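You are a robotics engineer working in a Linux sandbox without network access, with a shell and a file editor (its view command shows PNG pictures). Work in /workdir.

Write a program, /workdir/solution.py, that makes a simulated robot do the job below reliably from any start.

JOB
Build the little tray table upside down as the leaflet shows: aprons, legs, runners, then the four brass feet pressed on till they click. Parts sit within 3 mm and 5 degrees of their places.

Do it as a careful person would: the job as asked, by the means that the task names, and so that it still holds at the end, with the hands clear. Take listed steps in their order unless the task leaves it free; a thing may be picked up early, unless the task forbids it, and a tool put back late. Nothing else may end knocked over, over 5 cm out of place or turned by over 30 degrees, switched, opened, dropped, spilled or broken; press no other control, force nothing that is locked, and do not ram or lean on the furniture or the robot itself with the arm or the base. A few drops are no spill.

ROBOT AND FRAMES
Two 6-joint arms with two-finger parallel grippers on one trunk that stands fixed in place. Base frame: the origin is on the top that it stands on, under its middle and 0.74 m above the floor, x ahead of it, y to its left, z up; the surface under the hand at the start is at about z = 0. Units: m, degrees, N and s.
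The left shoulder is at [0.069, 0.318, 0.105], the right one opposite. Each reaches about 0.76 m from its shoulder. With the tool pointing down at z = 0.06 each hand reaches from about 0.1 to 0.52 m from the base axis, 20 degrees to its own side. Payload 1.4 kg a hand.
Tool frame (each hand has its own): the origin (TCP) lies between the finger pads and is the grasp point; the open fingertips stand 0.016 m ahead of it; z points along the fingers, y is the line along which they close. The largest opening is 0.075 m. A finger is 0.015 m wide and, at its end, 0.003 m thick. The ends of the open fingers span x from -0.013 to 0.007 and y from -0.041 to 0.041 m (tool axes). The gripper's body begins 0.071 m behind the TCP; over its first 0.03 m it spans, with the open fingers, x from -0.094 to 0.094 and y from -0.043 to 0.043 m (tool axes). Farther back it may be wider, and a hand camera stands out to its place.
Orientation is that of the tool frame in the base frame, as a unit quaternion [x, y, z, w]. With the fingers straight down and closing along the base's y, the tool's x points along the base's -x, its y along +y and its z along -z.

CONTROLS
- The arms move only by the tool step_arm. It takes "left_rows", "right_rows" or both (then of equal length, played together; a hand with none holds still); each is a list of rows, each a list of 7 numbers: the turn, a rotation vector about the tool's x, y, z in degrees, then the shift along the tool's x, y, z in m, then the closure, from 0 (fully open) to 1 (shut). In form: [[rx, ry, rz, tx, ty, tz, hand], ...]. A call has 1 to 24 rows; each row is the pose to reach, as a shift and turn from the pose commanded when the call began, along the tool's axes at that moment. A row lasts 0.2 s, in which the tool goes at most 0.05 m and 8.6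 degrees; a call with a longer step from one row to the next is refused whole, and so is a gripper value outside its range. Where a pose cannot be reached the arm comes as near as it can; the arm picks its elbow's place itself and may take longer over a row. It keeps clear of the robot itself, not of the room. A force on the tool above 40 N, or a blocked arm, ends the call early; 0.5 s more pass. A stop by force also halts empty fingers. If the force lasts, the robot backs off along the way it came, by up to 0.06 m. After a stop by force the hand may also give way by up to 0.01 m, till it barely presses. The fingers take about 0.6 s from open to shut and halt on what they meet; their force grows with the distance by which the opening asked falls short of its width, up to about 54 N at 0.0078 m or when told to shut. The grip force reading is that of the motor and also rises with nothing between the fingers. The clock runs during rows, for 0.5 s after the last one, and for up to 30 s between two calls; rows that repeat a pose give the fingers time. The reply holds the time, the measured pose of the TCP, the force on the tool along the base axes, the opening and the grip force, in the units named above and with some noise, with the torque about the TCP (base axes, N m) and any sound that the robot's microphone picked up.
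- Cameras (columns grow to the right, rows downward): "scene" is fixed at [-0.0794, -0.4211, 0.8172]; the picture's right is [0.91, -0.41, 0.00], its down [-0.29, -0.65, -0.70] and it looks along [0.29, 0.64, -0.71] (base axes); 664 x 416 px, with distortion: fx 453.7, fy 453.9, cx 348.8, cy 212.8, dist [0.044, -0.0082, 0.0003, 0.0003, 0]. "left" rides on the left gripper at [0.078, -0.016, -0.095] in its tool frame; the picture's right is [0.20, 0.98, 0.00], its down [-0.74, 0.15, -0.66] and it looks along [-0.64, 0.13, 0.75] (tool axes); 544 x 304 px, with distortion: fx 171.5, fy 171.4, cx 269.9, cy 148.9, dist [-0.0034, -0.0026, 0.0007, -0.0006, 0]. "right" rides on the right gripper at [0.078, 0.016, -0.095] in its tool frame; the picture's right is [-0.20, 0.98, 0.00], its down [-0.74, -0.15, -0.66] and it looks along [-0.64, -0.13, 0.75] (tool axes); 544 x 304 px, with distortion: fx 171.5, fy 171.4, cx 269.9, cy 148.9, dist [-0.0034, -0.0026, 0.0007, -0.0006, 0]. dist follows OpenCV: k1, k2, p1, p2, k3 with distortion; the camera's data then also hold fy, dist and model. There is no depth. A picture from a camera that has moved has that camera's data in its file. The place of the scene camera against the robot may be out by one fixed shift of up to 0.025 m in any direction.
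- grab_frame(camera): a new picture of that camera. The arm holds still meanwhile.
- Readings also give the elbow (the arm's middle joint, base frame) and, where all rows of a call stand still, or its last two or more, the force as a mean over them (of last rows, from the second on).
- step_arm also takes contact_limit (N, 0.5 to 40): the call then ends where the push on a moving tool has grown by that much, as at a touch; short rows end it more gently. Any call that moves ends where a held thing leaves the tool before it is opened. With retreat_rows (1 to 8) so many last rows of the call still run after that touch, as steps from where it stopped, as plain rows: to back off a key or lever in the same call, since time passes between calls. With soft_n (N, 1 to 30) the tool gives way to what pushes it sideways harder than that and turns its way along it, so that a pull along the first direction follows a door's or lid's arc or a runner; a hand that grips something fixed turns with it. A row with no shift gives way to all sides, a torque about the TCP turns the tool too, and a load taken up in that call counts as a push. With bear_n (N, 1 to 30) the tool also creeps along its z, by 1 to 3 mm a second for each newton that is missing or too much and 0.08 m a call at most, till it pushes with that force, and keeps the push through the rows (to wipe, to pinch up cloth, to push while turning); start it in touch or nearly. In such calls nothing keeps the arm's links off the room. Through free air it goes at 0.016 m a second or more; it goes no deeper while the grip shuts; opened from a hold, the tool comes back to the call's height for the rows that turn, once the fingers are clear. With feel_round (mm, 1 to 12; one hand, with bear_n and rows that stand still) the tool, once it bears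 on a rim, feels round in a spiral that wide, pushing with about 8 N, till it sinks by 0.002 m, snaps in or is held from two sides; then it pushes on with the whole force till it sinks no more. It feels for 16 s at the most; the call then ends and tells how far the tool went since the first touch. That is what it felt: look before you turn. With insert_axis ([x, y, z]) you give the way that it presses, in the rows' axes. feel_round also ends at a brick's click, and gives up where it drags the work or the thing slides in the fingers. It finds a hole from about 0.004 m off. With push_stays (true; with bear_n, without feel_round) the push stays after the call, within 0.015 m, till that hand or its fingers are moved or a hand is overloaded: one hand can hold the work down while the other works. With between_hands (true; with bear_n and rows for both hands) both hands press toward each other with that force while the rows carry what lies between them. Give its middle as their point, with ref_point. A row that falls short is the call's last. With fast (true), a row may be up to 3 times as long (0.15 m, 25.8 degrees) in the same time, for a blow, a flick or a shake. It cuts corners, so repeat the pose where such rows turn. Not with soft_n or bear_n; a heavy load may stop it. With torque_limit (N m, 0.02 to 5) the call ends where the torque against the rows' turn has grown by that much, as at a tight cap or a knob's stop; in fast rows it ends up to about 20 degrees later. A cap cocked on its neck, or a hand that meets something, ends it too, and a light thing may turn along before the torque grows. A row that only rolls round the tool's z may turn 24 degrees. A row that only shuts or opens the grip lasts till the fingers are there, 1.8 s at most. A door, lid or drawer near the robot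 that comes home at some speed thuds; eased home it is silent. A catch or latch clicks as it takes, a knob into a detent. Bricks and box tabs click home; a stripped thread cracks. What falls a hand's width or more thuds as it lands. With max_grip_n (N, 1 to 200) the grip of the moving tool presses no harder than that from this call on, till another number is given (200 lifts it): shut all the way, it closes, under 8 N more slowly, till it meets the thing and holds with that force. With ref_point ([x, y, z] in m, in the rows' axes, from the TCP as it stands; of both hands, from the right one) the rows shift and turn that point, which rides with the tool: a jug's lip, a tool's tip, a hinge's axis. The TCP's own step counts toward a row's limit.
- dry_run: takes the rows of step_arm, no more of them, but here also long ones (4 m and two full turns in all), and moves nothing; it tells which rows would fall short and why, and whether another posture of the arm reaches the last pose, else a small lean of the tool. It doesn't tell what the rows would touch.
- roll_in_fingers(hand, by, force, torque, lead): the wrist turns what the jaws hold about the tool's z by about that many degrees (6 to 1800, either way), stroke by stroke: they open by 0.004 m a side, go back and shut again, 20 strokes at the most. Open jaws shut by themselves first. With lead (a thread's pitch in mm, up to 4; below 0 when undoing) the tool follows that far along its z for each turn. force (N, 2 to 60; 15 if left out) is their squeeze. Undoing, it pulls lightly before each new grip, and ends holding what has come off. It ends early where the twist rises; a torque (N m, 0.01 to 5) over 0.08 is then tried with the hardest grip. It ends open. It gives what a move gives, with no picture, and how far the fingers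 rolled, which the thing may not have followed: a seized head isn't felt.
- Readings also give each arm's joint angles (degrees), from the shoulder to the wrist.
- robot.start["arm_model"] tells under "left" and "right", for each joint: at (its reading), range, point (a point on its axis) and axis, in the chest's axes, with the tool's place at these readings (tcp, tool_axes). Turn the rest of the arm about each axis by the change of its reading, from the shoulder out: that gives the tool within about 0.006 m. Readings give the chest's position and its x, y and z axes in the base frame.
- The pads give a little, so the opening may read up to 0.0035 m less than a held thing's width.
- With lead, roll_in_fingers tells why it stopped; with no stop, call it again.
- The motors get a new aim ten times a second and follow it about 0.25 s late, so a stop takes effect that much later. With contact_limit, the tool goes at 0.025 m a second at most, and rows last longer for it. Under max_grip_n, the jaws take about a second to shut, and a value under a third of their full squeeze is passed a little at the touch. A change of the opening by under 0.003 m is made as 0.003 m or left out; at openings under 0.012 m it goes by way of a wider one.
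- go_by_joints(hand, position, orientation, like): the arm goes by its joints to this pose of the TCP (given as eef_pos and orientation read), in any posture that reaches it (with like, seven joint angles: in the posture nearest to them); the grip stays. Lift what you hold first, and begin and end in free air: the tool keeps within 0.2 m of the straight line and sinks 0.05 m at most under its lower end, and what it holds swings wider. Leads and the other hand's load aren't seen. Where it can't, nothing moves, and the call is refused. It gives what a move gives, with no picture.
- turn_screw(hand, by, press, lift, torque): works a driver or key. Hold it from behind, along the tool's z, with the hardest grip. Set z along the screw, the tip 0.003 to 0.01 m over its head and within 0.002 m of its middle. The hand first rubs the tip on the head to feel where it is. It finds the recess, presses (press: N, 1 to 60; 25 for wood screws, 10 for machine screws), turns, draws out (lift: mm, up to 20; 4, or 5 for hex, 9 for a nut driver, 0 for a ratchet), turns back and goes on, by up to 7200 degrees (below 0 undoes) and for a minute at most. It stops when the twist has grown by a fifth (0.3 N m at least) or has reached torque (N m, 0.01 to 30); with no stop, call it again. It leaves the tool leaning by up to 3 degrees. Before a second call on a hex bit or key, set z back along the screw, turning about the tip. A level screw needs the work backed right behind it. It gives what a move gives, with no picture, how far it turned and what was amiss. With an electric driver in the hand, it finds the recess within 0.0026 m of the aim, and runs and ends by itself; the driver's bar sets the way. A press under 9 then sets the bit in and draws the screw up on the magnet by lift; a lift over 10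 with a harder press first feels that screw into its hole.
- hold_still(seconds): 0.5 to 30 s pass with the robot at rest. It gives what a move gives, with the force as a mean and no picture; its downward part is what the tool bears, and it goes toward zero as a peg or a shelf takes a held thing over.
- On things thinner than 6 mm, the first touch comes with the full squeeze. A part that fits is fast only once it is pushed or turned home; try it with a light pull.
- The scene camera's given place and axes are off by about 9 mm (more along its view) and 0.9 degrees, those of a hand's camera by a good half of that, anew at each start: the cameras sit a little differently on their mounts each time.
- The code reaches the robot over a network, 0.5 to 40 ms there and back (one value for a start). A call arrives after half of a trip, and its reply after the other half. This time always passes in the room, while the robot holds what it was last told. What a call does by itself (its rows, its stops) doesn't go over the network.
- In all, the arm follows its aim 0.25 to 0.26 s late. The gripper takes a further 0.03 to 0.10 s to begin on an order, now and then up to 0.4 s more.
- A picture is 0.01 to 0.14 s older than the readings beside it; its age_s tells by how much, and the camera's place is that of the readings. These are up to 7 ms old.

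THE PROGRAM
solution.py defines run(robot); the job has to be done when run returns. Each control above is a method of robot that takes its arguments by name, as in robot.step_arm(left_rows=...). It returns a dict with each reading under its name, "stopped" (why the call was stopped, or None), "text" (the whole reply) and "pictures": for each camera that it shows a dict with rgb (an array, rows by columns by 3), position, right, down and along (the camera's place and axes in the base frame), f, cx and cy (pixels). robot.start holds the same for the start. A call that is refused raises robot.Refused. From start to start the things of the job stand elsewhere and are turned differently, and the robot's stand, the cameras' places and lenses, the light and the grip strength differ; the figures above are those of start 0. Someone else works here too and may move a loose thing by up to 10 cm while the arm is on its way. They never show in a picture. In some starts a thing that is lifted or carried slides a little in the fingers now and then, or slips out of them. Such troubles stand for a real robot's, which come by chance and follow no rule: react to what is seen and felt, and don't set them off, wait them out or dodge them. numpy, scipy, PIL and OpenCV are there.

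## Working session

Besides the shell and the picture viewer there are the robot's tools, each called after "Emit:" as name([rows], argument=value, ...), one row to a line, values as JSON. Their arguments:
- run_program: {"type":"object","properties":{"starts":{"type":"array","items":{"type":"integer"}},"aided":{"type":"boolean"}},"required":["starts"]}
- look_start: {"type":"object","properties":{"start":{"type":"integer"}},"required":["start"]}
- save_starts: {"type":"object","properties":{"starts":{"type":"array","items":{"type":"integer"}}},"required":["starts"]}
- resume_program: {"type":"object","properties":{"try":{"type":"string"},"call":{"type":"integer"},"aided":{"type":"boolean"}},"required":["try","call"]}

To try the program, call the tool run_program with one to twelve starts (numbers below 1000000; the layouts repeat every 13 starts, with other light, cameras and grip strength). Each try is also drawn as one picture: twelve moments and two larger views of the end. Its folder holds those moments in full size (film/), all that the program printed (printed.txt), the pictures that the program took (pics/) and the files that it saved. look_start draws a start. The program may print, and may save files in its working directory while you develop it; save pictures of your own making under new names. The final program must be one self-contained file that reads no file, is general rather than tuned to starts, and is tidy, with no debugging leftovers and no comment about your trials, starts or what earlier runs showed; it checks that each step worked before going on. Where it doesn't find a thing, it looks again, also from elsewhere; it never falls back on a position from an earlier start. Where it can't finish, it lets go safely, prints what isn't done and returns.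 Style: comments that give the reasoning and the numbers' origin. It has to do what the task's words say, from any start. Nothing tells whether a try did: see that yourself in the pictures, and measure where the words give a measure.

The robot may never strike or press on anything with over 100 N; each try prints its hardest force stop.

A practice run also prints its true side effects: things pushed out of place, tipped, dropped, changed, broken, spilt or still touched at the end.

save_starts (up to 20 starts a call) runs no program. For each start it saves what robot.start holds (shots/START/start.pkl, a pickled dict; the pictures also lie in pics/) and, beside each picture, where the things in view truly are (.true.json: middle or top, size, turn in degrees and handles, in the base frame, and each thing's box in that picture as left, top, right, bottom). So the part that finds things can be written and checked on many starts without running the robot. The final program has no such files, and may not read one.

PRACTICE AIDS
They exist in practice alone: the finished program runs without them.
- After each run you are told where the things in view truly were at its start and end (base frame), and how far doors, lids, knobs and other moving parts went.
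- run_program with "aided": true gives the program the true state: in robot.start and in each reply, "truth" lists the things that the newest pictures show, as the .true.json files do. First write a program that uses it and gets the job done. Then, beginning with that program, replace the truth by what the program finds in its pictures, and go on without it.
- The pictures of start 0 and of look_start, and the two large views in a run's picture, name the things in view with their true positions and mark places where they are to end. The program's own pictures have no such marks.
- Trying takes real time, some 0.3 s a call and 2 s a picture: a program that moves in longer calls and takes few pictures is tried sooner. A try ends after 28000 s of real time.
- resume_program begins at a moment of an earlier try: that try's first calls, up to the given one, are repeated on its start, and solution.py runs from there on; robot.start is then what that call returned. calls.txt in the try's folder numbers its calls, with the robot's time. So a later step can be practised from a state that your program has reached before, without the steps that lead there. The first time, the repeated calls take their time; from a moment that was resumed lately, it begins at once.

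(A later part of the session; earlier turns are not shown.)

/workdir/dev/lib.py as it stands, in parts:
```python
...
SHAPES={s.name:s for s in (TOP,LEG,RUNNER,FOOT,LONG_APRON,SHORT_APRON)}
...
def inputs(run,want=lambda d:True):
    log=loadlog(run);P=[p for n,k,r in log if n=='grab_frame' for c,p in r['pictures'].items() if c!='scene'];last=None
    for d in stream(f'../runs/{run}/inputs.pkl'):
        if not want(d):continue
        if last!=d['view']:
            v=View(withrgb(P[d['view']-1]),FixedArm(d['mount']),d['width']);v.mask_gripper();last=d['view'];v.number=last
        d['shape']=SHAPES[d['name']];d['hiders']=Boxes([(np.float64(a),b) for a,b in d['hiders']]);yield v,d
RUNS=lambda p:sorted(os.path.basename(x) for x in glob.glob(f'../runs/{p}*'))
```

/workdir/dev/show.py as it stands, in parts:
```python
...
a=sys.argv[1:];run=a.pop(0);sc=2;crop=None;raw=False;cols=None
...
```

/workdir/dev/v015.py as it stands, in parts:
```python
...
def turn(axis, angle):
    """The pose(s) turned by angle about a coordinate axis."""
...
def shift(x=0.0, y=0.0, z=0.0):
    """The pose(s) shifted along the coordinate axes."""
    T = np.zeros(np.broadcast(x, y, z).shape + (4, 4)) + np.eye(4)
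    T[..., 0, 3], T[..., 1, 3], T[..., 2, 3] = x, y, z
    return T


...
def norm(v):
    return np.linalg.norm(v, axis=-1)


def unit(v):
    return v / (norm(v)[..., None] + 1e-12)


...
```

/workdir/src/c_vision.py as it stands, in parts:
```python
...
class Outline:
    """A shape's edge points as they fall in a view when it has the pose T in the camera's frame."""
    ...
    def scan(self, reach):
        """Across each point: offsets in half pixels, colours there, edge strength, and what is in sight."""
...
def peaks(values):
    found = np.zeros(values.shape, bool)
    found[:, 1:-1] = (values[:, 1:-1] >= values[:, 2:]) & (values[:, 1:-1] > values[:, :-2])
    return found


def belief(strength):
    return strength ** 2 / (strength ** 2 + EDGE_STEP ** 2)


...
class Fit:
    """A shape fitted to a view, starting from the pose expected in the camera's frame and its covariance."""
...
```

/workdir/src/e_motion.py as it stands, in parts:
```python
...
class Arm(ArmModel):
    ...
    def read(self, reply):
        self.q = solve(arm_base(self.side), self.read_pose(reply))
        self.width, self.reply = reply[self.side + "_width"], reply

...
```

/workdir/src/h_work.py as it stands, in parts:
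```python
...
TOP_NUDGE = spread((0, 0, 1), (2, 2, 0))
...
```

View /workdir/runs/016_start45/film.png

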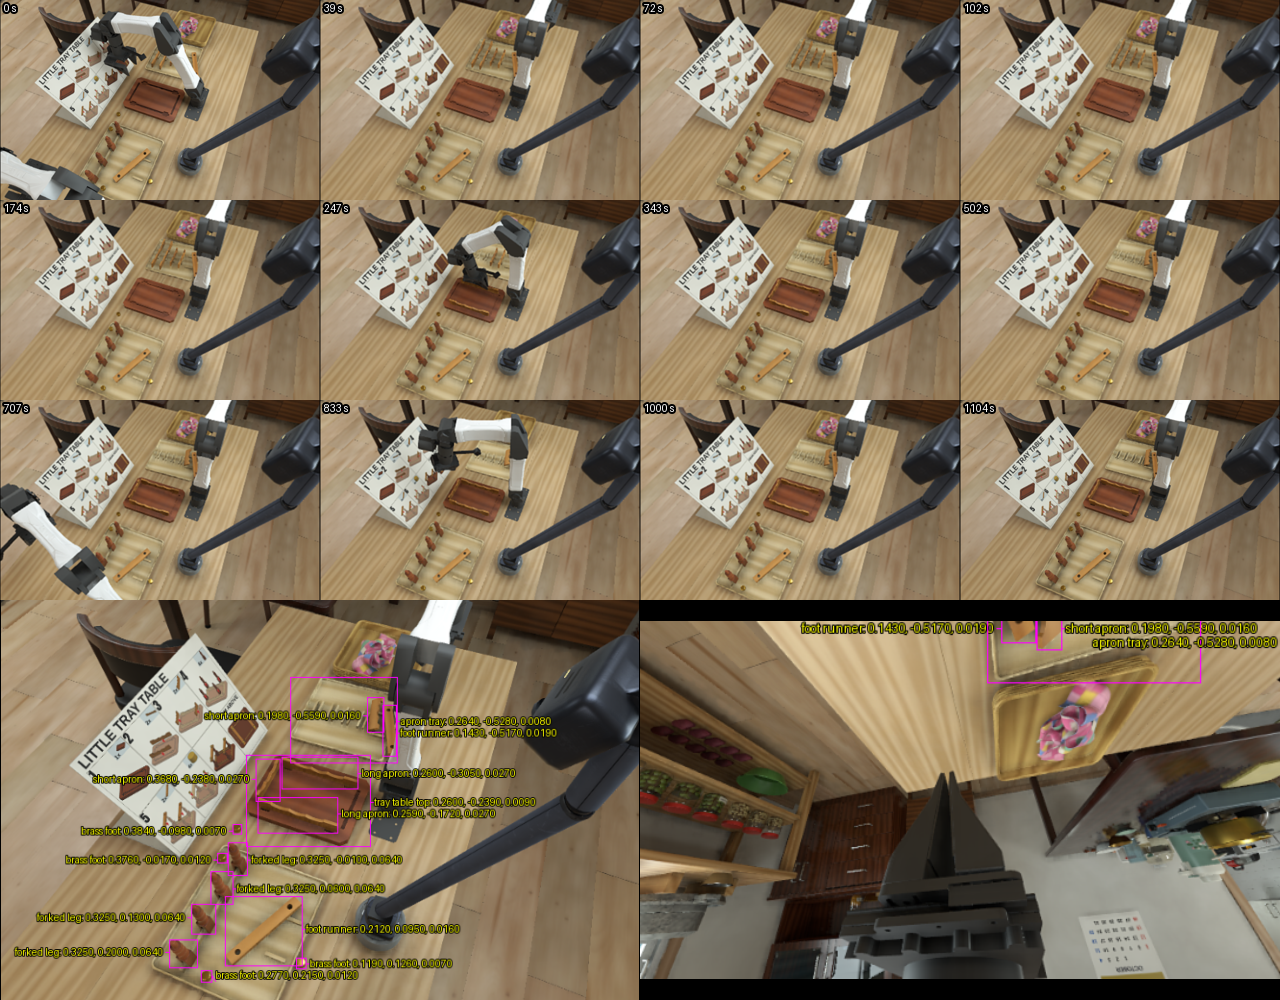

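```bash
cd /workdir/dev; ./LL 016_start41 323 326;  ./LL 016_start41 526 531; ./LL 016_start41 570 572; cat show.py; cat multi.py; cat lib.py; cat u2.py
```

```text
 323  598.2 MOVE runner right held [ 162.27 -471.21   50.04] [-82.   0. 107.] True 0.14 [-15.94  -0.   179.15 -13.51   0.15 -18.46] 36.0
      pic 110 right w23.0
        fit top  140 q0.48 s1.2  BAD [-0.   0.   0.1  0.1 -0.6  0. ]
        fit runner held 87 q0.67 s0.4   [-0.  0.  0. -0. -0.  0.]
 325  603.1 SETBACK the top isn't where it was
      pic 111 left w3.2
      pic 112 left w3.2
      pic 113 left w3.2
      pic 114 left w3.2
      pic 115 left w3.2
      pic 116 left w3.2
      pic 117 left w3.2
      pic 118 left w3.2
      pic 119 left w3.2
      pic 120 right w23.0
      pic 121 right w23.0
      pic 122 right w23.0
      pic 123 right w23.0
      pic 124 right w23.0
      pic 125 right w23.0
      pic 126 right w23.0
      pic 127 right w23.0
      pic 128 right w23.0
        fit top  754 q0.32 s1.1  BAD [ 0.  -0.   0.9 -4.6  3.6 -0.3]
        fit top  561 q0.42 s0.6  BAD [-0.  -0.   0.8 -4.2  3.8 -0.1]
        fit top  618 q0.41 s1.0  BAD [ 0.   0.   1.3 -7.4  2.3  0.3]
        fit top  439 q0.51 s0.7  BAD [ 0.  -0.   0.7 -4.5  5.1 -0.1]
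        fit top  580 q0.42 s0.5  BAD [-0.  -0.   0.7 -3.6  2.9 -0.1]
        fit top  372 q0.53 s0.7  BAD [ 0.  -0.   0.9 -3.6  4.1 -0.1]
        fit top  570 q0.35 s1.2  BAD [-0.1 -0.1  1.  -3.9  3.  -0.6]
        fit top  706 q0.37 s0.6  BAD [-0.   0.   0.8 -4.7  2.9 -0.1]
        fit top  297 q0.39 s0.7  BAD [-0.  -0.   1.2 -6.9  1.4 -0. ]
        fit top  31 q0.50 s0.3  BAD [ 0.   0.   0.5 -3.4  1.2  0. ]
        fit top  206 q0.84 s1.1   [ 0.  -0.  -0.1  0.1  2.2 -0.1]
        fit top  199 q0.63 s1.7   [-0.  -0.   0.1  0.2 -1.3 -0.2]
        fit top  113 q0.76 s0.8   [-0.  -0.   0.1  0.5 -0.4 -0.1]
        fit top  154 q0.73 s1.7   [-0.1 -0.  -0.   0.3 -0.8 -0.7]
        fit top  102 q0.81 s1.6   [ 0.1 -0.1  0.1  0.7  0.3 -0.2]
        fit top  152 q0.86 s2.5   [ 0.   0.   0.4 -2.5 -1.5  0.3]
        fit top  111 q0.85 s1.2   [-0.  -0.  -0.   0.5 -0.2 -0.6]
        fit top  137 q0.72 s0.8   [-0.  -0.   0.  -0.3 -0.5 -0.4]
        fit top  112 q0.83 s2.3   [-0.   0.   0.3 -2.5 -1.7 -0.2]
 526  976.0 MOVE foot right held [301.76 194.47  39.96] [-82. -66. 119.] True 1.09 [-38.9    0.02 175.69   6.5    0.   -20.05] 30.0
      pic 186 right w16.5
        fit top  129 q0.49 s1.5  BAD [ 0.1  0.  -0.1 -0.3  0.9 -0.1]
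        fit foot held 13 q0.69 s0.9   [-0.   0.  -0.1 -0.3 -0.1  0.1]
 530  986.7 SETBACK the top isn't where it was
      pic 187 left w3.7
      pic 188 left w3.7
      pic 189 left w3.7
      pic 190 left w3.7
      pic 191 left w3.7
      pic 192 left w3.7
      pic 193 left w3.7
      pic 194 left w3.7
      pic 195 left w3.7
      pic 196 right w16.5
      pic 197 right w16.5
      pic 198 right w16.5
      pic 199 right w16.5
      pic 200 right w16.5
      pic 201 right w16.5
      pic 202 right w16.5
      pic 203 right w16.5
        fit top  487 q0.44 s0.5  BAD [ 0.  -0.   0.6 -4.4  3.6 -0. ]
        fit top  490 q0.49 s0.8  BAD [ 0.  -0.   1.3 -4.9  3.6 -0.1]
        fit top  399 q0.43 s0.7  BAD [ 0.  -0.   0.9 -4.1  4.4 -0.1]
        fit top  660 q0.32 s0.6  BAD [-0.  -0.   0.6 -3.9  3.6 -0.2]
        fit top  299 q0.53 s0.4  BAD [ 0.  -0.   1.1 -2.7  2.3 -0. ]
        fit top  674 q0.35 s0.6  BAD [-0.  -0.   0.8 -4.1  3.5 -0.1]
        fit top  388 q0.41 s0.4  BAD [-0.   0.   0.8 -2.3  1.9  0. ]
        fit top  317 q0.43 s0.8  BAD [-0.  -0.   1.3 -6.1  2.7 -0.3]
        fit top  100 q0.64 s0.5   [ 0.  -0.   0.9 -4.4  3.1 -0. ]
        fit top  16 q0.76 s1.8   [-0.   0.   0.3  0.1 -1.4  0.2]
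        fit top  128 q0.77 s0.5   [ 0.  -0.  -0.2  0.4  0.7 -0. ]
        fit top  94 q0.85 s1.0   [ 0.   0.   0.2 -0.1  0.1 -0.1]
        fit top  166 q0.31 s3.1  BAD [-0.1 -0.1 -0.   1.8 -0.9 -1.1]
        fit top  68 q0.83 s0.8   [-0.   0.   0.1  0.1 -0.6  0. ]
        fit top  120 q0.70 s2.6   [-0.  -0.1  0.3  1.5 -1.2 -0.2]
        fit top  123 q0.84 s0.4   [-0.  -0.  -0.1  0.3  0.1 -0.1]
        fit top  100 q0.87 s1.5   [ 0.1 -0.  -0.1 -0.3  1.  -0.2]
        fit top  116 q0.75 s0.3   [-0.  -0.   0.   0.  -0.1 -0.1]
        fit top  64 q0.89 s1.3   [ 0.   0.   0.2 -1.4 -0.9  0.1]
        fit top  16 q0.76 s2.3   [-0.1  0.   0.2  0.3 -1.3  0.4]
 570 1041.5 MOVE foot right held [  71.81 -572.11  222.35] [-82. -66. 119.] True 1.11 [-38.89   0.02 175.7    6.49   0.   -20.01] 30.0
      pic 204 right w16.5
        fit top  130 q0.48 s0.7  BAD [-0.   0.   0.  -0.3 -0.1 -0. ]
        fit foot held 13 q0.65 s1.0   [-0.   0.  -0.1 -0.4 -0.1  0.1]
 572 1050.9 SETBACK the top isn't where it was
      pic 205 left w3.7
      pic 206 left w3.7
      pic 207 left w3.7
      pic 208 left w3.7
      pic 209 left w3.7
      pic 210 left w3.7
      pic 211 left w3.7
      pic 212 left w3.7
      pic 213 left w3.7
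      pic 214 right w16.5
      pic 215 right w16.5
      pic 216 right w16.5
      pic 217 right w16.5
      pic 218 right w16.5
      pic 219 right w16.5
      pic 220 right w16.5
      pic 221 right w16.5
      pic 222 right w16.5
        fit top  670 q0.32 s1.0  BAD [-0.   0.1  0.7 -0.8  1.5  0.2]
        fit top  754 q0.37 s1.2  BAD [-0.  -0.1  1.1 -5.5  0.1 -0.5]
        fit top  549 q0.30 s0.7  BAD [ 0.  -0.   1.1  1.7  0.5 -0.2]
        fit top  418 q0.48 s0.6  BAD [ 0.  -0.   0.9 -3.   2.6 -0.1]
        fit top  429 q0.53 s0.4  BAD [-0.   0.   1.1 -2.7  0.4  0. ]
        fit top  515 q0.40 s0.6  BAD [-0.  -0.   1.1 -5.8 -0.1 -0.1]
        fit top  422 q0.40 s0.9  BAD [-0.  -0.   0.9 -4.   1.6 -0.4]
        fit top  309 q0.41 s0.4  BAD [ 0.   0.   1.1 -3.3  1.   0. ]
        fit top  84 q0.41 s1.6  BAD [ 0.  -0.   0.4 19.7  1.2 -0. ]
        fit top  80 q0.46 s0.5  BAD [ 0.   0.   1.2 -4.9 -0.3  0. ]
        fit top  144 q0.76 s0.7   [-0.  -0.  -0.5 -0.2  0.4 -0.1]
        fit top  195 q0.80 s2.1   [-0.  -0.1  0.4 -1.3 -1.5 -0.3]
        fit top  119 q0.77 s1.6   [ 0.  -0.   0.2  0.5 -0.7 -0.2]
        fit top  126 q0.85 s2.5   [ 0.1 -0.  -0.  -0.   1.5 -0.2]
        fit top  100 q0.70 s2.0   [-0.  -0.1  0.3  1.2 -0.8 -0.1]
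        fit top  85 q0.84 s0.7   [-0.  -0.  -0.1  0.7  0.4 -0.1]
        fit top  135 q0.85 s1.7   [-0.   0.   0.2 -1.7 -1.2 -0.2]
        fit top  73 q0.87 s0.6   [-0.  -0.  -0.   0.4  0.1 -0.3]
        fit top  37 q0.84 s1.6   [-0.   0.   0.2 -0.1 -1.   0.2]
        fit top  23 q0.75 s0.7   [ 0.   0.  -0.1 -0.1  0.4 -0. ]
# show.py run pic pic ... [-s scale] [-c crop] : pictures with their fitted points
from lib import *
a=sys.argv[1:];run=a.pop(0);sc=2;crop=None;raw=False;cols=None
if '-s' in a:i=a.index('-s');sc=float(a[i+1]);del a[i:i+2]
if '-n' in a:i=a.index('-n');cols=int(a[i+1]);del a[i:i+2]
if '-c' in a:i=a.index('-c');crop=list(map(int,a[i+1].split(',')));del a[i:i+2]
if '-r' in a:a.remove('-r');raw=True
log=loadlog(run);P=[p for n,k,r in log if n=='grab_frame' for c,p in r['pictures'].items() if c!='scene']
F=[];f=open(f'../runs/{run}/fits.pkl','rb')
while True:
    try:F.append(pickle.load(f))
    except EOFError:break
ims=[]
for n in map(int,a):
    im=cv2.resize(withrgb(P[n-1])['rgb'],None,fx=sc,fy=sc,interpolation=cv2.INTER_CUBIC)
    for m,name,px,sup,pose,good in F:
        if m==n and not raw:
            for u,w in zip(px,sup):cv2.circle(im,tuple(((u+.5)*sc*16-8).astype(int)),14,((0,255,0) if good else (0,255,255)) if w>0.3 else (255,0,255),-1,cv2.LINE_AA,4)
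    if crop:im=im[int(crop[1]*sc):int(crop[3]*sc),int(crop[0]*sc):int(crop[2]*sc)].copy()
    cv2.putText(im,str(n),(3,18),0,.7,(255,255,0),2);ims.append(im)
sheet('../pics/a.png',ims,cols or max(1,int(1900//ims[0].shape[1])))
# multi.py scale cols crop run:pic,pic ... : raw pictures of several runs
from lib import *
sc=float(sys.argv[1]);cols=int(sys.argv[2]);crop=list(map(int,sys.argv[3].split(',')));ims=[]
for a in sys.argv[4:]:
    run,pics=a.split(':');log=loadlog(run);P=[p for n,k,r in log if n=='grab_frame' for c,p in r['pictures'].items() if c!='scene']
    for n in map(int,pics.split(',')):
        im=withrgb(P[n-1])['rgb'][crop[1]:crop[3],crop[0]:crop[2]]
        im=cv2.resize(im,None,fx=sc,fy=sc,interpolation=cv2.INTER_CUBIC);cv2.putText(im,run[-2:]+':'+str(n),(3,18),0,.7,(255,255,0),2);ims.append(im)
sheet('../pics/a.png',ims,cols)
import os
os.environ['OMP_NUM_THREADS']=os.environ['OPENBLAS_NUM_THREADS']='1'
import glob,pickle,time,sys
for _f in sorted(glob.glob('/workdir/src/*.py')): exec(compile(open(_f).read(),_f,'exec'))
np.set_printoptions(precision=4,suppress=True,linewidth=170)
SC=np.r_[[1/DEG]*3,[1e3]*3]
def read(r,side):
    T=shift(*r[side+'_eef_pos']);T[:3,:3]=Rotation.from_quat(r[side+'_orientation']).as_matrix();return T
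def sheet(name,ims,cols):
    H=max(i.shape[0] for i in ims);W=max(i.shape[1] for i in ims)
    ims=[cv2.copyMakeBorder(i,0,H-i.shape[0],0,W-i.shape[1],0) for i in ims]
    while len(ims)%cols: ims.append(ims[0]*0)
    cv2.imwrite(name,np.vstack([np.hstack(ims[i:i+cols]) for i in range(0,len(ims),cols)])[...,::-1])
def draw(v,fits,sc=2,text='',mask=True):
    im=cv2.resize(np.clip(v.rgb,0,255).astype(np.uint8),None,fx=sc,fy=sc,interpolation=cv2.INTER_CUBIC)
    if mask: cv2.drawContours(im,cv2.findContours(cv2.resize(v.open,None,fx=sc,fy=sc,interpolation=cv2.INTER_NEAREST),cv2.RETR_LIST,cv2.CHAIN_APPROX_NONE)[0],-1,(0,160,255),1)
    for f in fits:
        if f.points:
            for u,w in zip(f.outline.pixel,f.support): cv2.circle(im,tuple(((u+.5)*sc*16-8).astype(int)),12,(0,255,0) if w>0.3 else (255,0,255),-1,cv2.LINE_AA,4)
    cv2.putText(im,text,(3,16),0,.55,(0,0,0),3);cv2.putText(im,text,(3,16),0,.55,(255,255,0),1)
    return im
def loadlog(run):
    d=f'/workdir/runs/{run}';f=open(d+'/log.pkl','rb');log=[]
    while True:
        try:log.append(pickle.load(f))
        except EOFError:break
    files=sorted(glob.glob(d+'/pics/*.png'),key=lambda p:int(os.path.basename(p).split('_')[0]));by={}
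    for p in files:by.setdefault(os.path.basename(p)[:-4].split('_')[1],[]).append(p)
    for n,k,r in log:
        for c,p in r['pictures'].items():
            if by.get(c):p['file']=by[c].pop(0)
    return log
def withrgb(p): return dict(p,rgb=cv2.imread(p['file'])[...,::-1])
KIND={'tray table top':TOP,'long apron':LONG_APRON,'short apron':SHORT_APRON,'foot runner':RUNNER,'forked leg':LEG,'brass foot':FOOT}
def alltruth(log):
    out=[]
    for n,k,r in log:
        for t in r.get('truth') or []:
            if not any(o['name']==t['name'] and norm(np.subtract(o['centre'],t['centre']))<.004 for o in out):out.append(t)
    return out
def truepose(t,sign=1):
    return shift(*t['centre'])@turn(Z,t['yaw']*DEG)@turn(Y,sign*t.get('tilt',0)*DEG)@shift(z=-t['size'][2]/2)
def survey(run):
    log=loadlog(run);st=log[0][2];arms={s:ArmModel(s,inv(read(st,s))@camera_pose(st['pictures'][s])) for s in SIDES};views=[]
    for n,k,r in log:
        if 'left_eef_pos' in r:last=r
        for s,p in r['pictures'].items():
            if s!='scene':v=View(withrgb(p),arms[s],last[s+'_width']);v.file=p['file'];views.append(v)
    return log,arms,views
def scatter(x,y,c,title=''):
    im=np.full((520,620,3),255,np.uint8);lo=np.array([min(x),min(y)]);hi=np.array([max(x),max(y)])
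    f=lambda a,b:(int(60+(a-lo[0])/(hi[0]-lo[0])*540),int(480-(b-lo[1])/(hi[1]-lo[1])*450))
    for k,(l,h) in enumerate(zip(lo,hi)):
        st=10**np.floor(np.log10((h-l)/4));st*=1 if (h-l)/st<10 else 2 if (h-l)/st<20 else 5
        for t in np.arange(np.ceil(l/st),h/st)*st:
            a,b=(f(t,lo[1]),f(t,hi[1])) if k==0 else (f(lo[0],t),f(hi[0],t))
            cv2.line(im,a,b,(220,220,220));cv2.putText(im,'%g'%round(t,4),(a[0]-10,500) if k==0 else (5,a[1]+4),0,.4,(0,0,0))
    for a,b,k in zip(x,y,c):cv2.circle(im,f(a,b),2,[(0,160,0),(255,0,0),(0,0,255),(200,150,0),(200,0,200),(0,180,180),(0,0,0)][int(k)],-1)
    cv2.putText(im,title,(60,18),0,.55,(0,0,0));return im
SHAPES={s.name:s for s in (TOP,LEG,RUNNER,FOOT,LONG_APRON,SHORT_APRON)}
def stream(path):
    f=open(path,'rb')
    while True:
        try:yield pickle.load(f)
        except EOFError:return
class FixedArm:
    def __init__(s,mount):s.side='left';s.nominal_mount=s.m=mount
    def mount(s):return s.m
def inputs(run,want=lambda d:True):
    log=loadlog(run);P=[p for n,k,r in log if n=='grab_frame' for c,p in r['pictures'].items() if c!='scene'];last=None
    for d in stream(f'../runs/{run}/inputs.pkl'):
        if not want(d):continue
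        if last!=d['view']:
            v=View(withrgb(P[d['view']-1]),FixedArm(d['mount']),d['width']);v.mask_gripper();last=d['view'];v.number=last
        d['shape']=SHAPES[d['name']];d['hiders']=Boxes([(np.float64(a),b) for a,b in d['hiders']]);yield v,d
RUNS=lambda p:sorted(os.path.basename(x) for x in glob.glob(f'../runs/{p}*'))
# true pose of the held part in the believed tool frame, per hold
from lib import *
def holds(run):
    log=loadlog(run);tops={}
    for d in stream(f'../runs/{run}/inputs.pkl'):
        if d['name']=='top':tops[d['view']]=d
    pic=0;cur=None;out=[];top=None;W={}
    for i,(n,k,r) in enumerate(log):
        for t in r.get('truth') or []:
            if t['name']=='tray table top':top=t
        if n=='step_arm':
            s='left' if 'left_rows' in k else 'right';cl=k[s+'_rows'][-1][6]
            if cl==1 and r[s+'_width']>.005:
                if W.get(s) is None:W[s]=[];out.append((i,s,W[s]))
            else:W[s]=None
            if r['stopped'] and 'left the tool' in r['stopped']:out[-1][2].append((i,None,'DROP '+r['stopped'][:20]+str(r.get('heard')),None))
        if n=='grab_frame' and k['camera']!='scene':
            pic+=1;s=k['camera']
            if W.get(s) is not None and pic in tops and top:
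                d=tops[pic];B=d['camera']@d['pose'];Tt=truepose(top)
                if (inv(B)@Tt)[0,0]<0:Tt=Tt@turn(Z,np.pi)
                tool=d['camera']@inv(d['mount']);best=None
                for t in r.get('truth') or []:
                    if t['name'] in KIND and t['name']!='tray table top':
                        c=(B@inv(Tt)@np.r_[t['centre'],1])[:3]-tool[:3,3]
                        if best is None or norm(c)<norm(best[0]):best=(c,t)
                if best and norm(best[0])<.08:W[s].append((i,pic,best[1],best[0],tool))
    return out
if __name__=='__main__':
  for run in RUNS(sys.argv[1]):
    print(run)
    for i,s,h in holds(run):
        g=[x for x in h if x[1]]
        if not g:print('  ',i,s,h);continue
        print('  ',i,s[0],g[0][2]['name'][:11],' '.join(('%.0f/%d'%((x[3][2]-g[0][3][2])*1e3,x[2].get('tilt',0)) if x[1] else x[2]) for x in h)[:150])
```

```bash
cd /workdir/dev && python show.py 016_start41 110 186 204 124 -s 1.7 -n 2
```

```text
(no output)
```

View /workdir/pics/a.png

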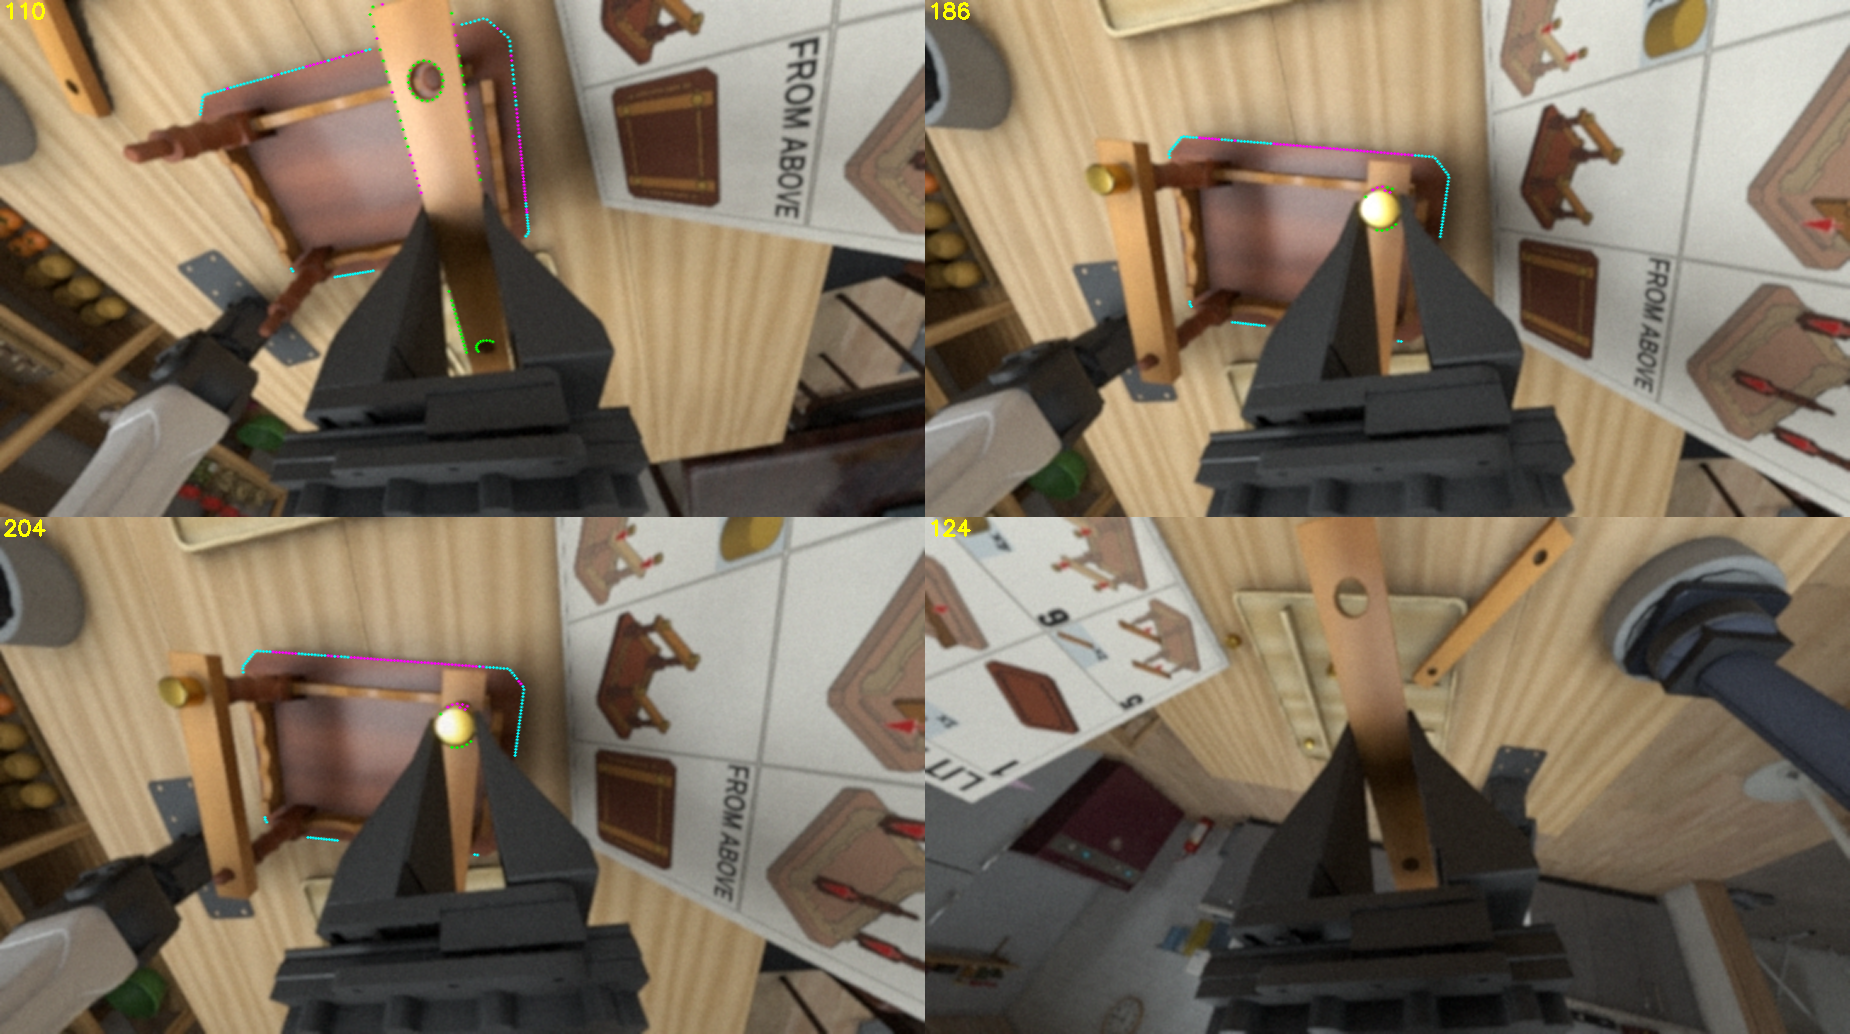

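```bash
cd /workdir/dev && python show.py 016_start41 186 -s 9 -c 130,65,330,150 && cp ../pics/a.png ../pics/b.png && python show.py 016_start41 186 -s 9 -c 130,65,330,150 -r && python -c "
import cv2,numpy as np
cv2.imwrite('../pics/a.png',np.vstack([cv2.imread('../pics/b.png'),cv2.imread('../pics/a.png')]))"
```

```text
(no output)
```

View /workdir/pics/a.png

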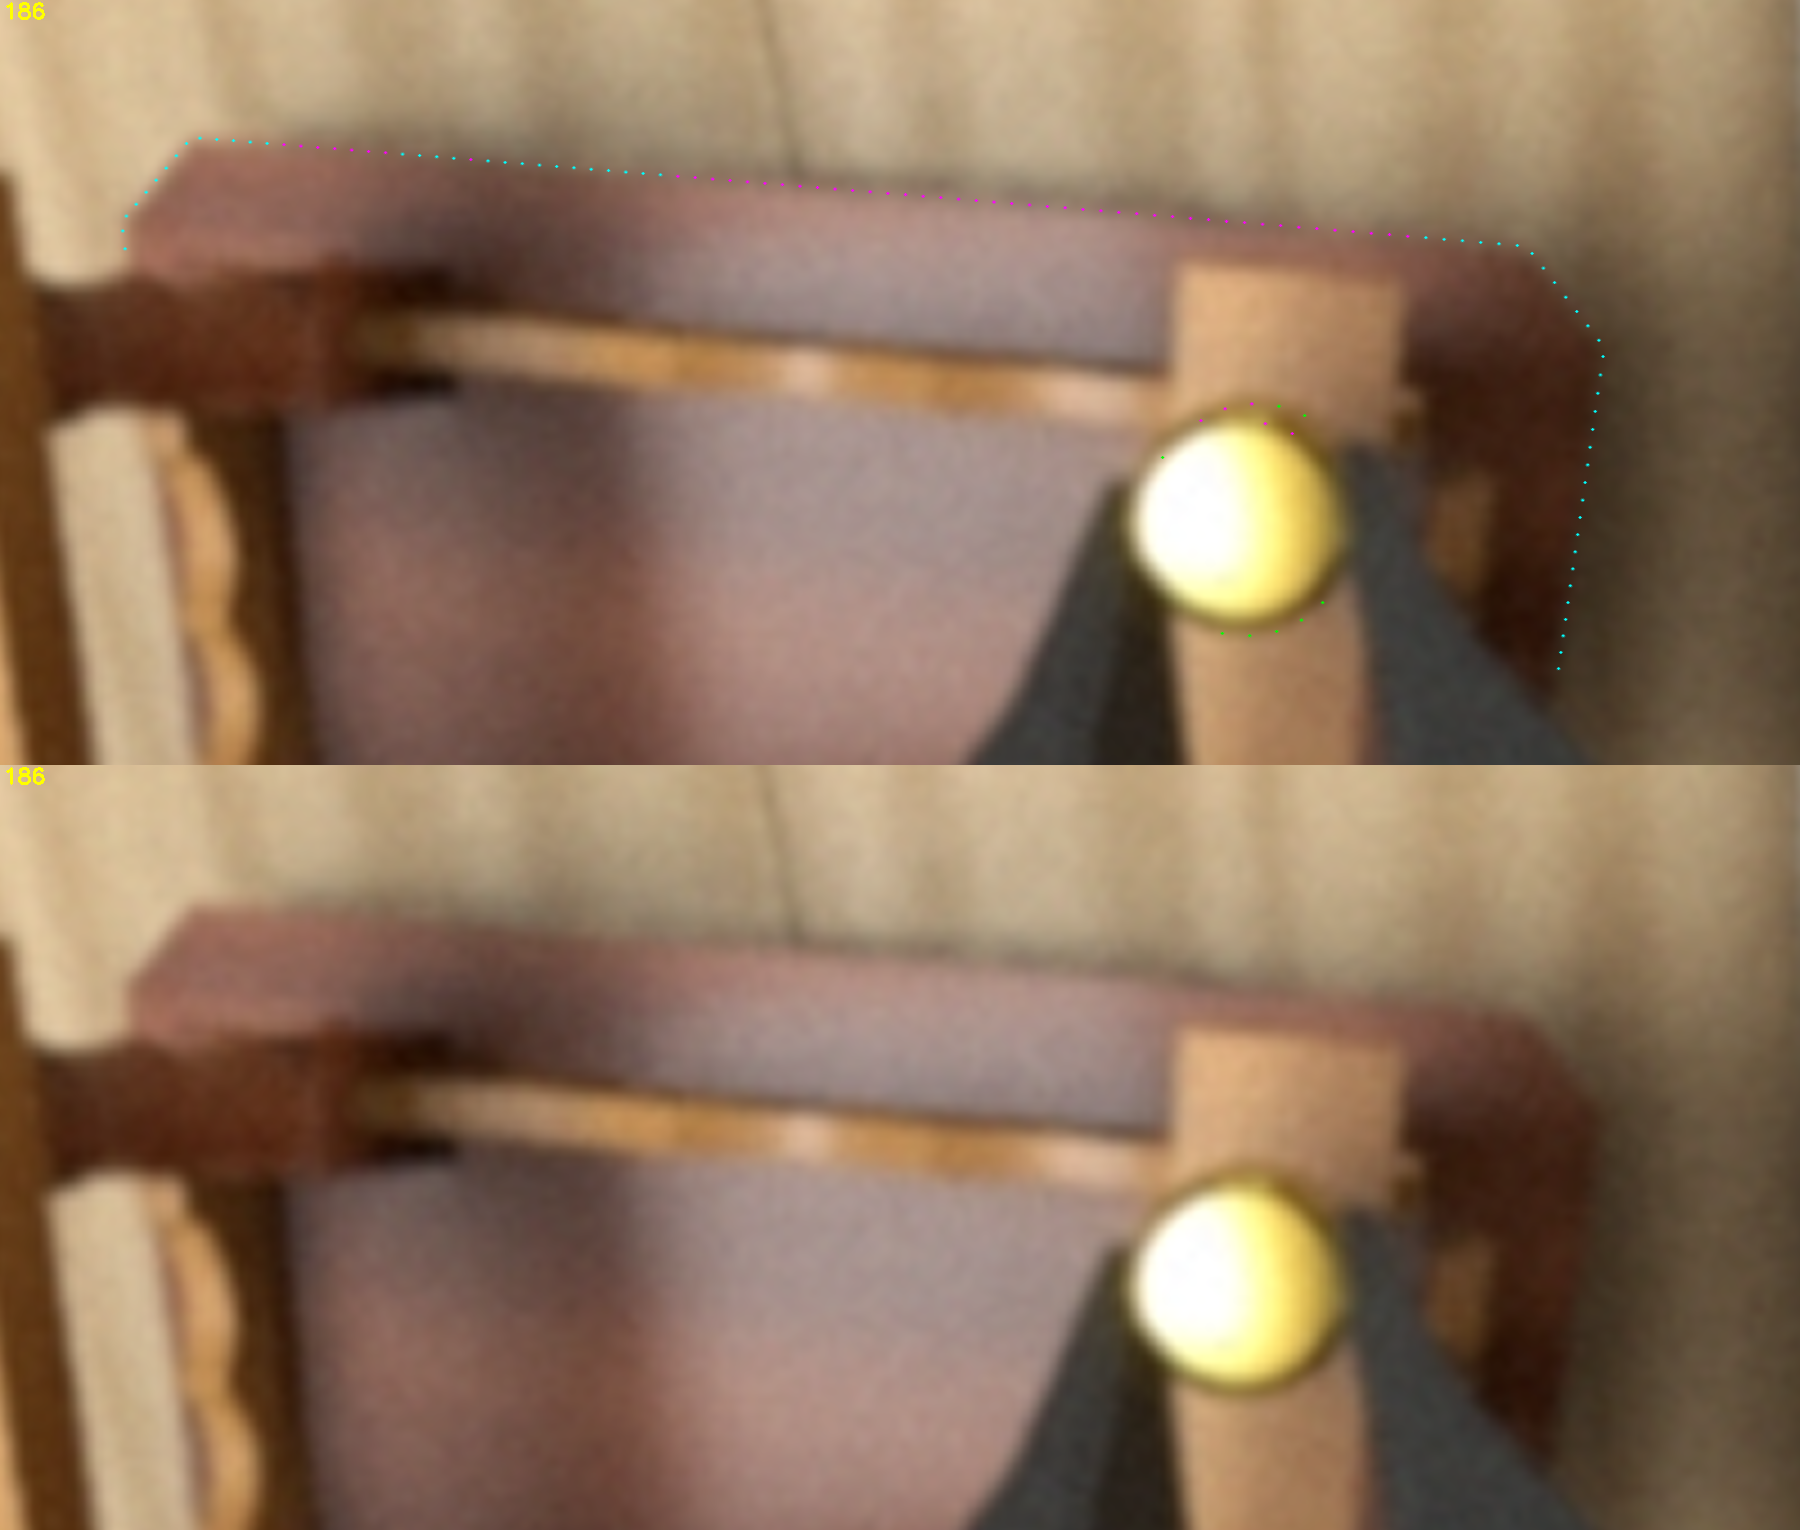

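```bash
cd /workdir/dev && cat > e1.py <<'E'
from lib import *
K=[1]
def nearest_edges(self, reach):
    offsets, colour, strength, _ = self.scan(reach + 1)
    light = colour ** 1.5
    d=light[:, 3:-1] - light[:, 1:-3]
    m=unit(light.mean(1))[:,None]
    shading=(d*m).sum(-1,keepdims=True)*m
    slope = norm(shading+K[0]*(d-shading))
    strength = strength * peaks(slope)
    best = np.clip((strength * np.exp(-(offsets / reach) ** 2)).argmax(1), 1, len(offsets) - 2)
    rows = np.arange(len(self))
    before, at, after = (slope[rows, best + k] for k in (-1, 0, 1))
    between = np.clip((before - after) / (2 * (before - 2 * at + after) - 1e-9), -0.6, 0.6)
    return offsets[best] + 0.5 * between, belief(strength[rows, best])
Outline.nearest_edges=nearest_edges
ks=[1,2,3,5,8]
R={}
for run in RUNS('016')+['015_start28','015_start30','015_start33','015_start38']:
    n=0;Q={}
    for v,d in inputs(run,lambda d:not d['loose'] and d['name'] in SHAPES and d['view']%3==0):
        row=[];P=[]
        for k in ks:
            K[0]=k;f=Fit(v,d['shape'],d['expected'],d['cov'],d['hiders']);row.append(f.quality);P.append(f.surprise)
        if f.points>20: Q.setdefault(d['name'],[]).append(row);R.setdefault(d['name'],[]).append(row+P)
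    print(run,'top 10%',np.percentile(Q['top'],10,axis=0).round(2),'min',np.min(Q['top'],0).round(2))
for n,q in R.items():q=np.array(q);print(n,len(q),'mean',q[:,:5].mean(0).round(3),'p10',np.percentile(q[:,:5],10,axis=0).round(2),'surprise',np.median(q[:,5:],0).round(2))
E
time python e1.py
```

```text
016_start40 top 10% [0.67 0.68 0.67 0.68 0.68] min [0.46 0.45 0.46 0.41 0.37]
016_start41 top 10% [0.39 0.39 0.39 0.39 0.39] min [0.29 0.29 0.29 0.29 0.29]
016_start44 top 10% [0.6  0.66 0.67 0.67 0.66] min [0.51 0.51 0.51 0.51 0.51]
016_start45 top 10% [0.86 0.86 0.87 0.87 0.86] min [0.86 0.86 0.86 0.86 0.86]
015_start28 top 10% [0.59 0.59 0.59 0.55 0.54] min [0.55 0.55 0.55 0.54 0.53]
015_start30 top 10% [0.65 0.66 0.66 0.66 0.65] min [0.14 0.15 0.15 0.14 0.14]
015_start33 top 10% [0.81 0.81 0.81 0.81 0.79] min [0.76 0.76 0.77 0.77 0.76]
015_start38 top 10% [0.84 0.84 0.84 0.84 0.84] min [0.83 0.84 0.84 0.83 0.83]
top 265 mean [0.764 0.769 0.771 0.77  0.766] p10 [0.52 0.53 0.53 0.54 0.54] surprise [1.15 1.15 1.16 1.18 1.17]
long apron 49 mean [0.554 0.564 0.568 0.563 0.548] p10 [0.43 0.45 0.45 0.45 0.45] surprise [0.71 0.75 0.78 0.77 0.76]
short apron 38 mean [0.501 0.511 0.517 0.514 0.494] p10 [0.4  0.43 0.44 0.43 0.4 ] surprise [0.76 0.73 0.74 0.78 0.74]
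leg 66 mean [0.505 0.51  0.513 0.513 0.513] p10 [0.24 0.25 0.26 0.26 0.25] surprise [0.64 0.65 0.65 0.63 0.61]
runner 26 mean [0.601 0.609 0.61  0.609 0.601] p10 [0.44 0.44 0.44 0.44 0.43] surprise [0.76 0.78 0.77 0.77 0.85]
foot 21 mean [0.666 0.694 0.711 0.747 0.75 ] p10 [0.53 0.6  0.66 0.7  0.68] surprise [0.77 0.76 0.82 0.87 0.9 ]
real	1m4.955s
user	1m4.620s
sys	0m0.144s
```

```bash
cd /workdir/dev && cat > e2.py <<'E'
exec(open('e1.py').read().split('ks=')[0])
K[0]=2.5
rng=np.random.default_rng(0);T=[];W=[]
for run in RUNS('016'):
    log=open(f'../runs/{run}/log.txt').read()
    import re
    for v,d in inputs(run,lambda d:not d['loose'] and d['name']=='top' and d['cov'][3,3]<.003**2 and d['width']>.006 and (d['view']%4==0 or d['quality']<.55)):
        f=Fit(v,d['shape'],d['expected'],d['cov'],d['hiders'])
        if f.points<40:continue
        if d['quality']<.55:print(run,d['view'],f.points,round(d['quality'],2),round(f.quality,2),round(f.surprise,1))
        T.append(f.quality)
        a=rng.uniform(0,7);r=rng.uniform(.015,.1)
        g=Fit(v,d['shape'],d['expected']@shift(r*np.cos(a),r*np.sin(a))@turn(Z,rng.normal()*.1),d['cov']+TOP_NUDGE,d['hiders'])
        if g.points>40:W.append(g.quality)
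print(np.percentile(T,[0,2,10,50]).round(2),np.percentile(W,[50,75,90,98,100]).round(2))
E
time python e2.py
```

```text
016_start40 151 126 0.52 0.52 0.2
016_start40 153 139 0.46 0.45 0.8
016_start41 110 140 0.48 0.56 1.4
016_start41 129 148 0.52 0.59 2.3
016_start41 186 129 0.49 0.54 1.5
016_start41 204 130 0.48 0.53 0.8
016_start41 223 129 0.44 0.53 0.5
016_start41 242 129 0.43 0.51 0.6
016_start41 256 171 0.54 0.66 1.4
016_start41 261 129 0.44 0.52 0.8
016_start41 280 128 0.42 0.49 0.4
016_start41 281 78 0.52 0.53 1.5
016_start44 73 50 0.5 0.5 1.0
016_start44 98 103 0.55 0.59 1.7
016_start44 228 127 0.51 0.51 3.9
016_start44 254 88 0.32 0.32 1.2
[0.32 0.48 0.53 0.81] [0.06 0.13 0.18 0.38 0.62]
real	0m11.395s
user	0m11.202s
sys	0m0.112s
```

```bash
cd /workdir/dev && ./LL 016_start44 321 324; ./L 016_start44 640 665; cat w5.py; python w5.py 016_start44 320 326 "foot runner"; python w5.py 016_start44 508 514 "brass foot"
```

```text
 321  582.0 check runner 90 0.49 True 0.78 4694.0
 321  582.0 released [-0.27 -0.81  0.01 -1.09  0.13  0.07] True
 321  582.0 MOVE runner left  [155.36 -36.66  12.15] [-82.   0. 107.] True 18.87 [ 15.99   4.97   0.7   14.61   4.39 -21.34] 36.0
      pic 114 left w35.9
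        fit top  99 q0.82 s1.2   [ 0.   0.   0.  -0.2 -0.  -0.1]
        fit runner  125 q0.03 s0.3  BAD [-0.  -0.  -0.  -0.  -0.5 -0.1]
 323  585.5 check runner 125 0.03 False 0.29 3407.0
 323  585.5 SETBACK a runner isn't where it was
 640 1244.8 check foot 15 0.89 True 0.53 463.0
 643 1252.8 check foot 15 0.88 True 0.54 535.0
 643 1252.8 over part [-1.42 -0.02]
 645 1257.0 at part [ 0.85  0.14 -0.22]
 648 1260.0 MOVE foot left held [256.96 158.86  56.49] [-82. -66. 119.] True 1.73 [ -3.28  24.94  14.73  -7.29  -1.95 -19.29] 30.0
 651 1266.9 peg [1.05 0.13]
 653 1270.8 peg [1.05 0.14]
 653 1270.8 seen 0 [-0.28  0.03  0.09 -1.06 -1.98 11.14]
 655 1274.5 peg [1.05 0.14]
 655 1274.5 seen 0 [-0.07 -0.16  0.21  0.24 -0.71 11.26]
 656 1277.9 lowered [ 0.98  0.84  0.08 -2.1   2.16 10.02]
 657 1277.9 down [ 0.75  0.79  0.06 -2.39  0.6   9.69] 9.93
 658 1280.2 lowered [-0.25  0.04 -0.23  0.76  0.52 12.4 ]
 660 1283.5 peg [1.05 0.15]
 660 1283.5 seen 1 [-0.26  0.03 -0.11 -0.37 -0.55 12.5 ]
 661 1287.0 lowered [ 0.9   0.88  0.3  -0.39  4.37 10.49]
 662 1287.0 down [ 0.82  0.84  0.39 -1.03  2.78 10.02] 10.28
 663 1289.1 lowered [-0.02  0.08 -0.28  0.89  1.53 12.02]
 665 1292.6 peg [1.04 0.16]
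 665 1292.6 seen 2 [ 0.18 -0.06 -0.05  0.45  1.08 12.38]
from lib import *
run=sys.argv[1];log=loadlog(run);a,b=int(sys.argv[2]),int(sys.argv[3]);name=sys.argv[4] if len(sys.argv)>4 else ''
for i in range(a,b+1):
    n,k,r=log[i]
    s='left' if 'left_rows' in k else 'right'
    if n=='step_arm':print(i,s,len(k[s+'_rows']),r['clock'],r[s+'_eef_pos'],'w',r[s+'_width'],r[s+'_finger_force'],r[s+'_ft_force'],r['heard'] if 'heard' in r else '',(r['stopped'] or '')[:50])
    if n=='grab_frame':print(i,'pic',[(t['centre'],t['yaw'],t.get('tilt')) for t in r.get('truth') or [] if name and name in t['name']])
320 left 7 582.0 [0.3127, 0.1863, 0.1843] w 0.0359 0.1 [2.1, 0.2, 1.0]  
321 pic [([0.295, 0.212, 0.113], 0.0, 0), ([0.174, -0.022, 0.006], -179.0, 0)]
322 left 1 585.5 [0.3129, 0.1862, 0.1842] w 0.0359 0.1 [-1.4, 0.3, 0.2]  
323 pic [([0.295, 0.212, 0.113], 0.0, 0), ([0.174, -0.022, 0.006], -179.0, 0)]
324 left 1 586.5 [0.3124, 0.1872, 0.1873] w 0.0359 0.1 [-0.5, 0.1, -0.6]  
325 left 6 588.3 [0.3125, 0.1868, 0.2334] w 0.0359 0.0 [0.2, -0.1, -0.8]  
326 left 1 589.2 [0.3133, 0.1866, 0.2347] w 0.0039 0.1 [1.5, 0.2, 0.5]  
508 pic [([0.45, 0.531, 0.007], -78.0, 0), ([0.474, 0.447, 0.007], 92.0, 0), ([0.272, 0.157, 0.025], 103.0, 180), ([0.469, 0.374, 0.007], -176.0, 0)]
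509 right 16 963.0 [0.0598, -0.5817, 0.2523] w 0.0043 0.0 [0.5, 1.9, -3.3]  
510 left 1 988.5 [0.0605, 0.5801, 0.2529] w 0.03 0.1 [-0.9, 1.0, 0.0]  
511 left 17 992.4 [0.4618, 0.3689, 0.0819] w 0.03 0.1 [-0.4, 0.3, 0.3]  
512 pic [([0.45, 0.531, 0.007], -78.0, 0), ([0.474, 0.447, 0.007], 92.0, 0), ([0.272, 0.157, 0.025], 103.0, 180), ([0.504, 0.384, 0.007], 179.0, 1)]
513 left 7 994.5 [0.4616, 0.3682, 0.1332] w 0.03 0.0 [-1.8, 0.2, -1.9]  
514 left 1 995.5 [0.4617, 0.3686, 0.1331] w 0.0039 0.0 [-0.4, 0.2, -0.4]  
```

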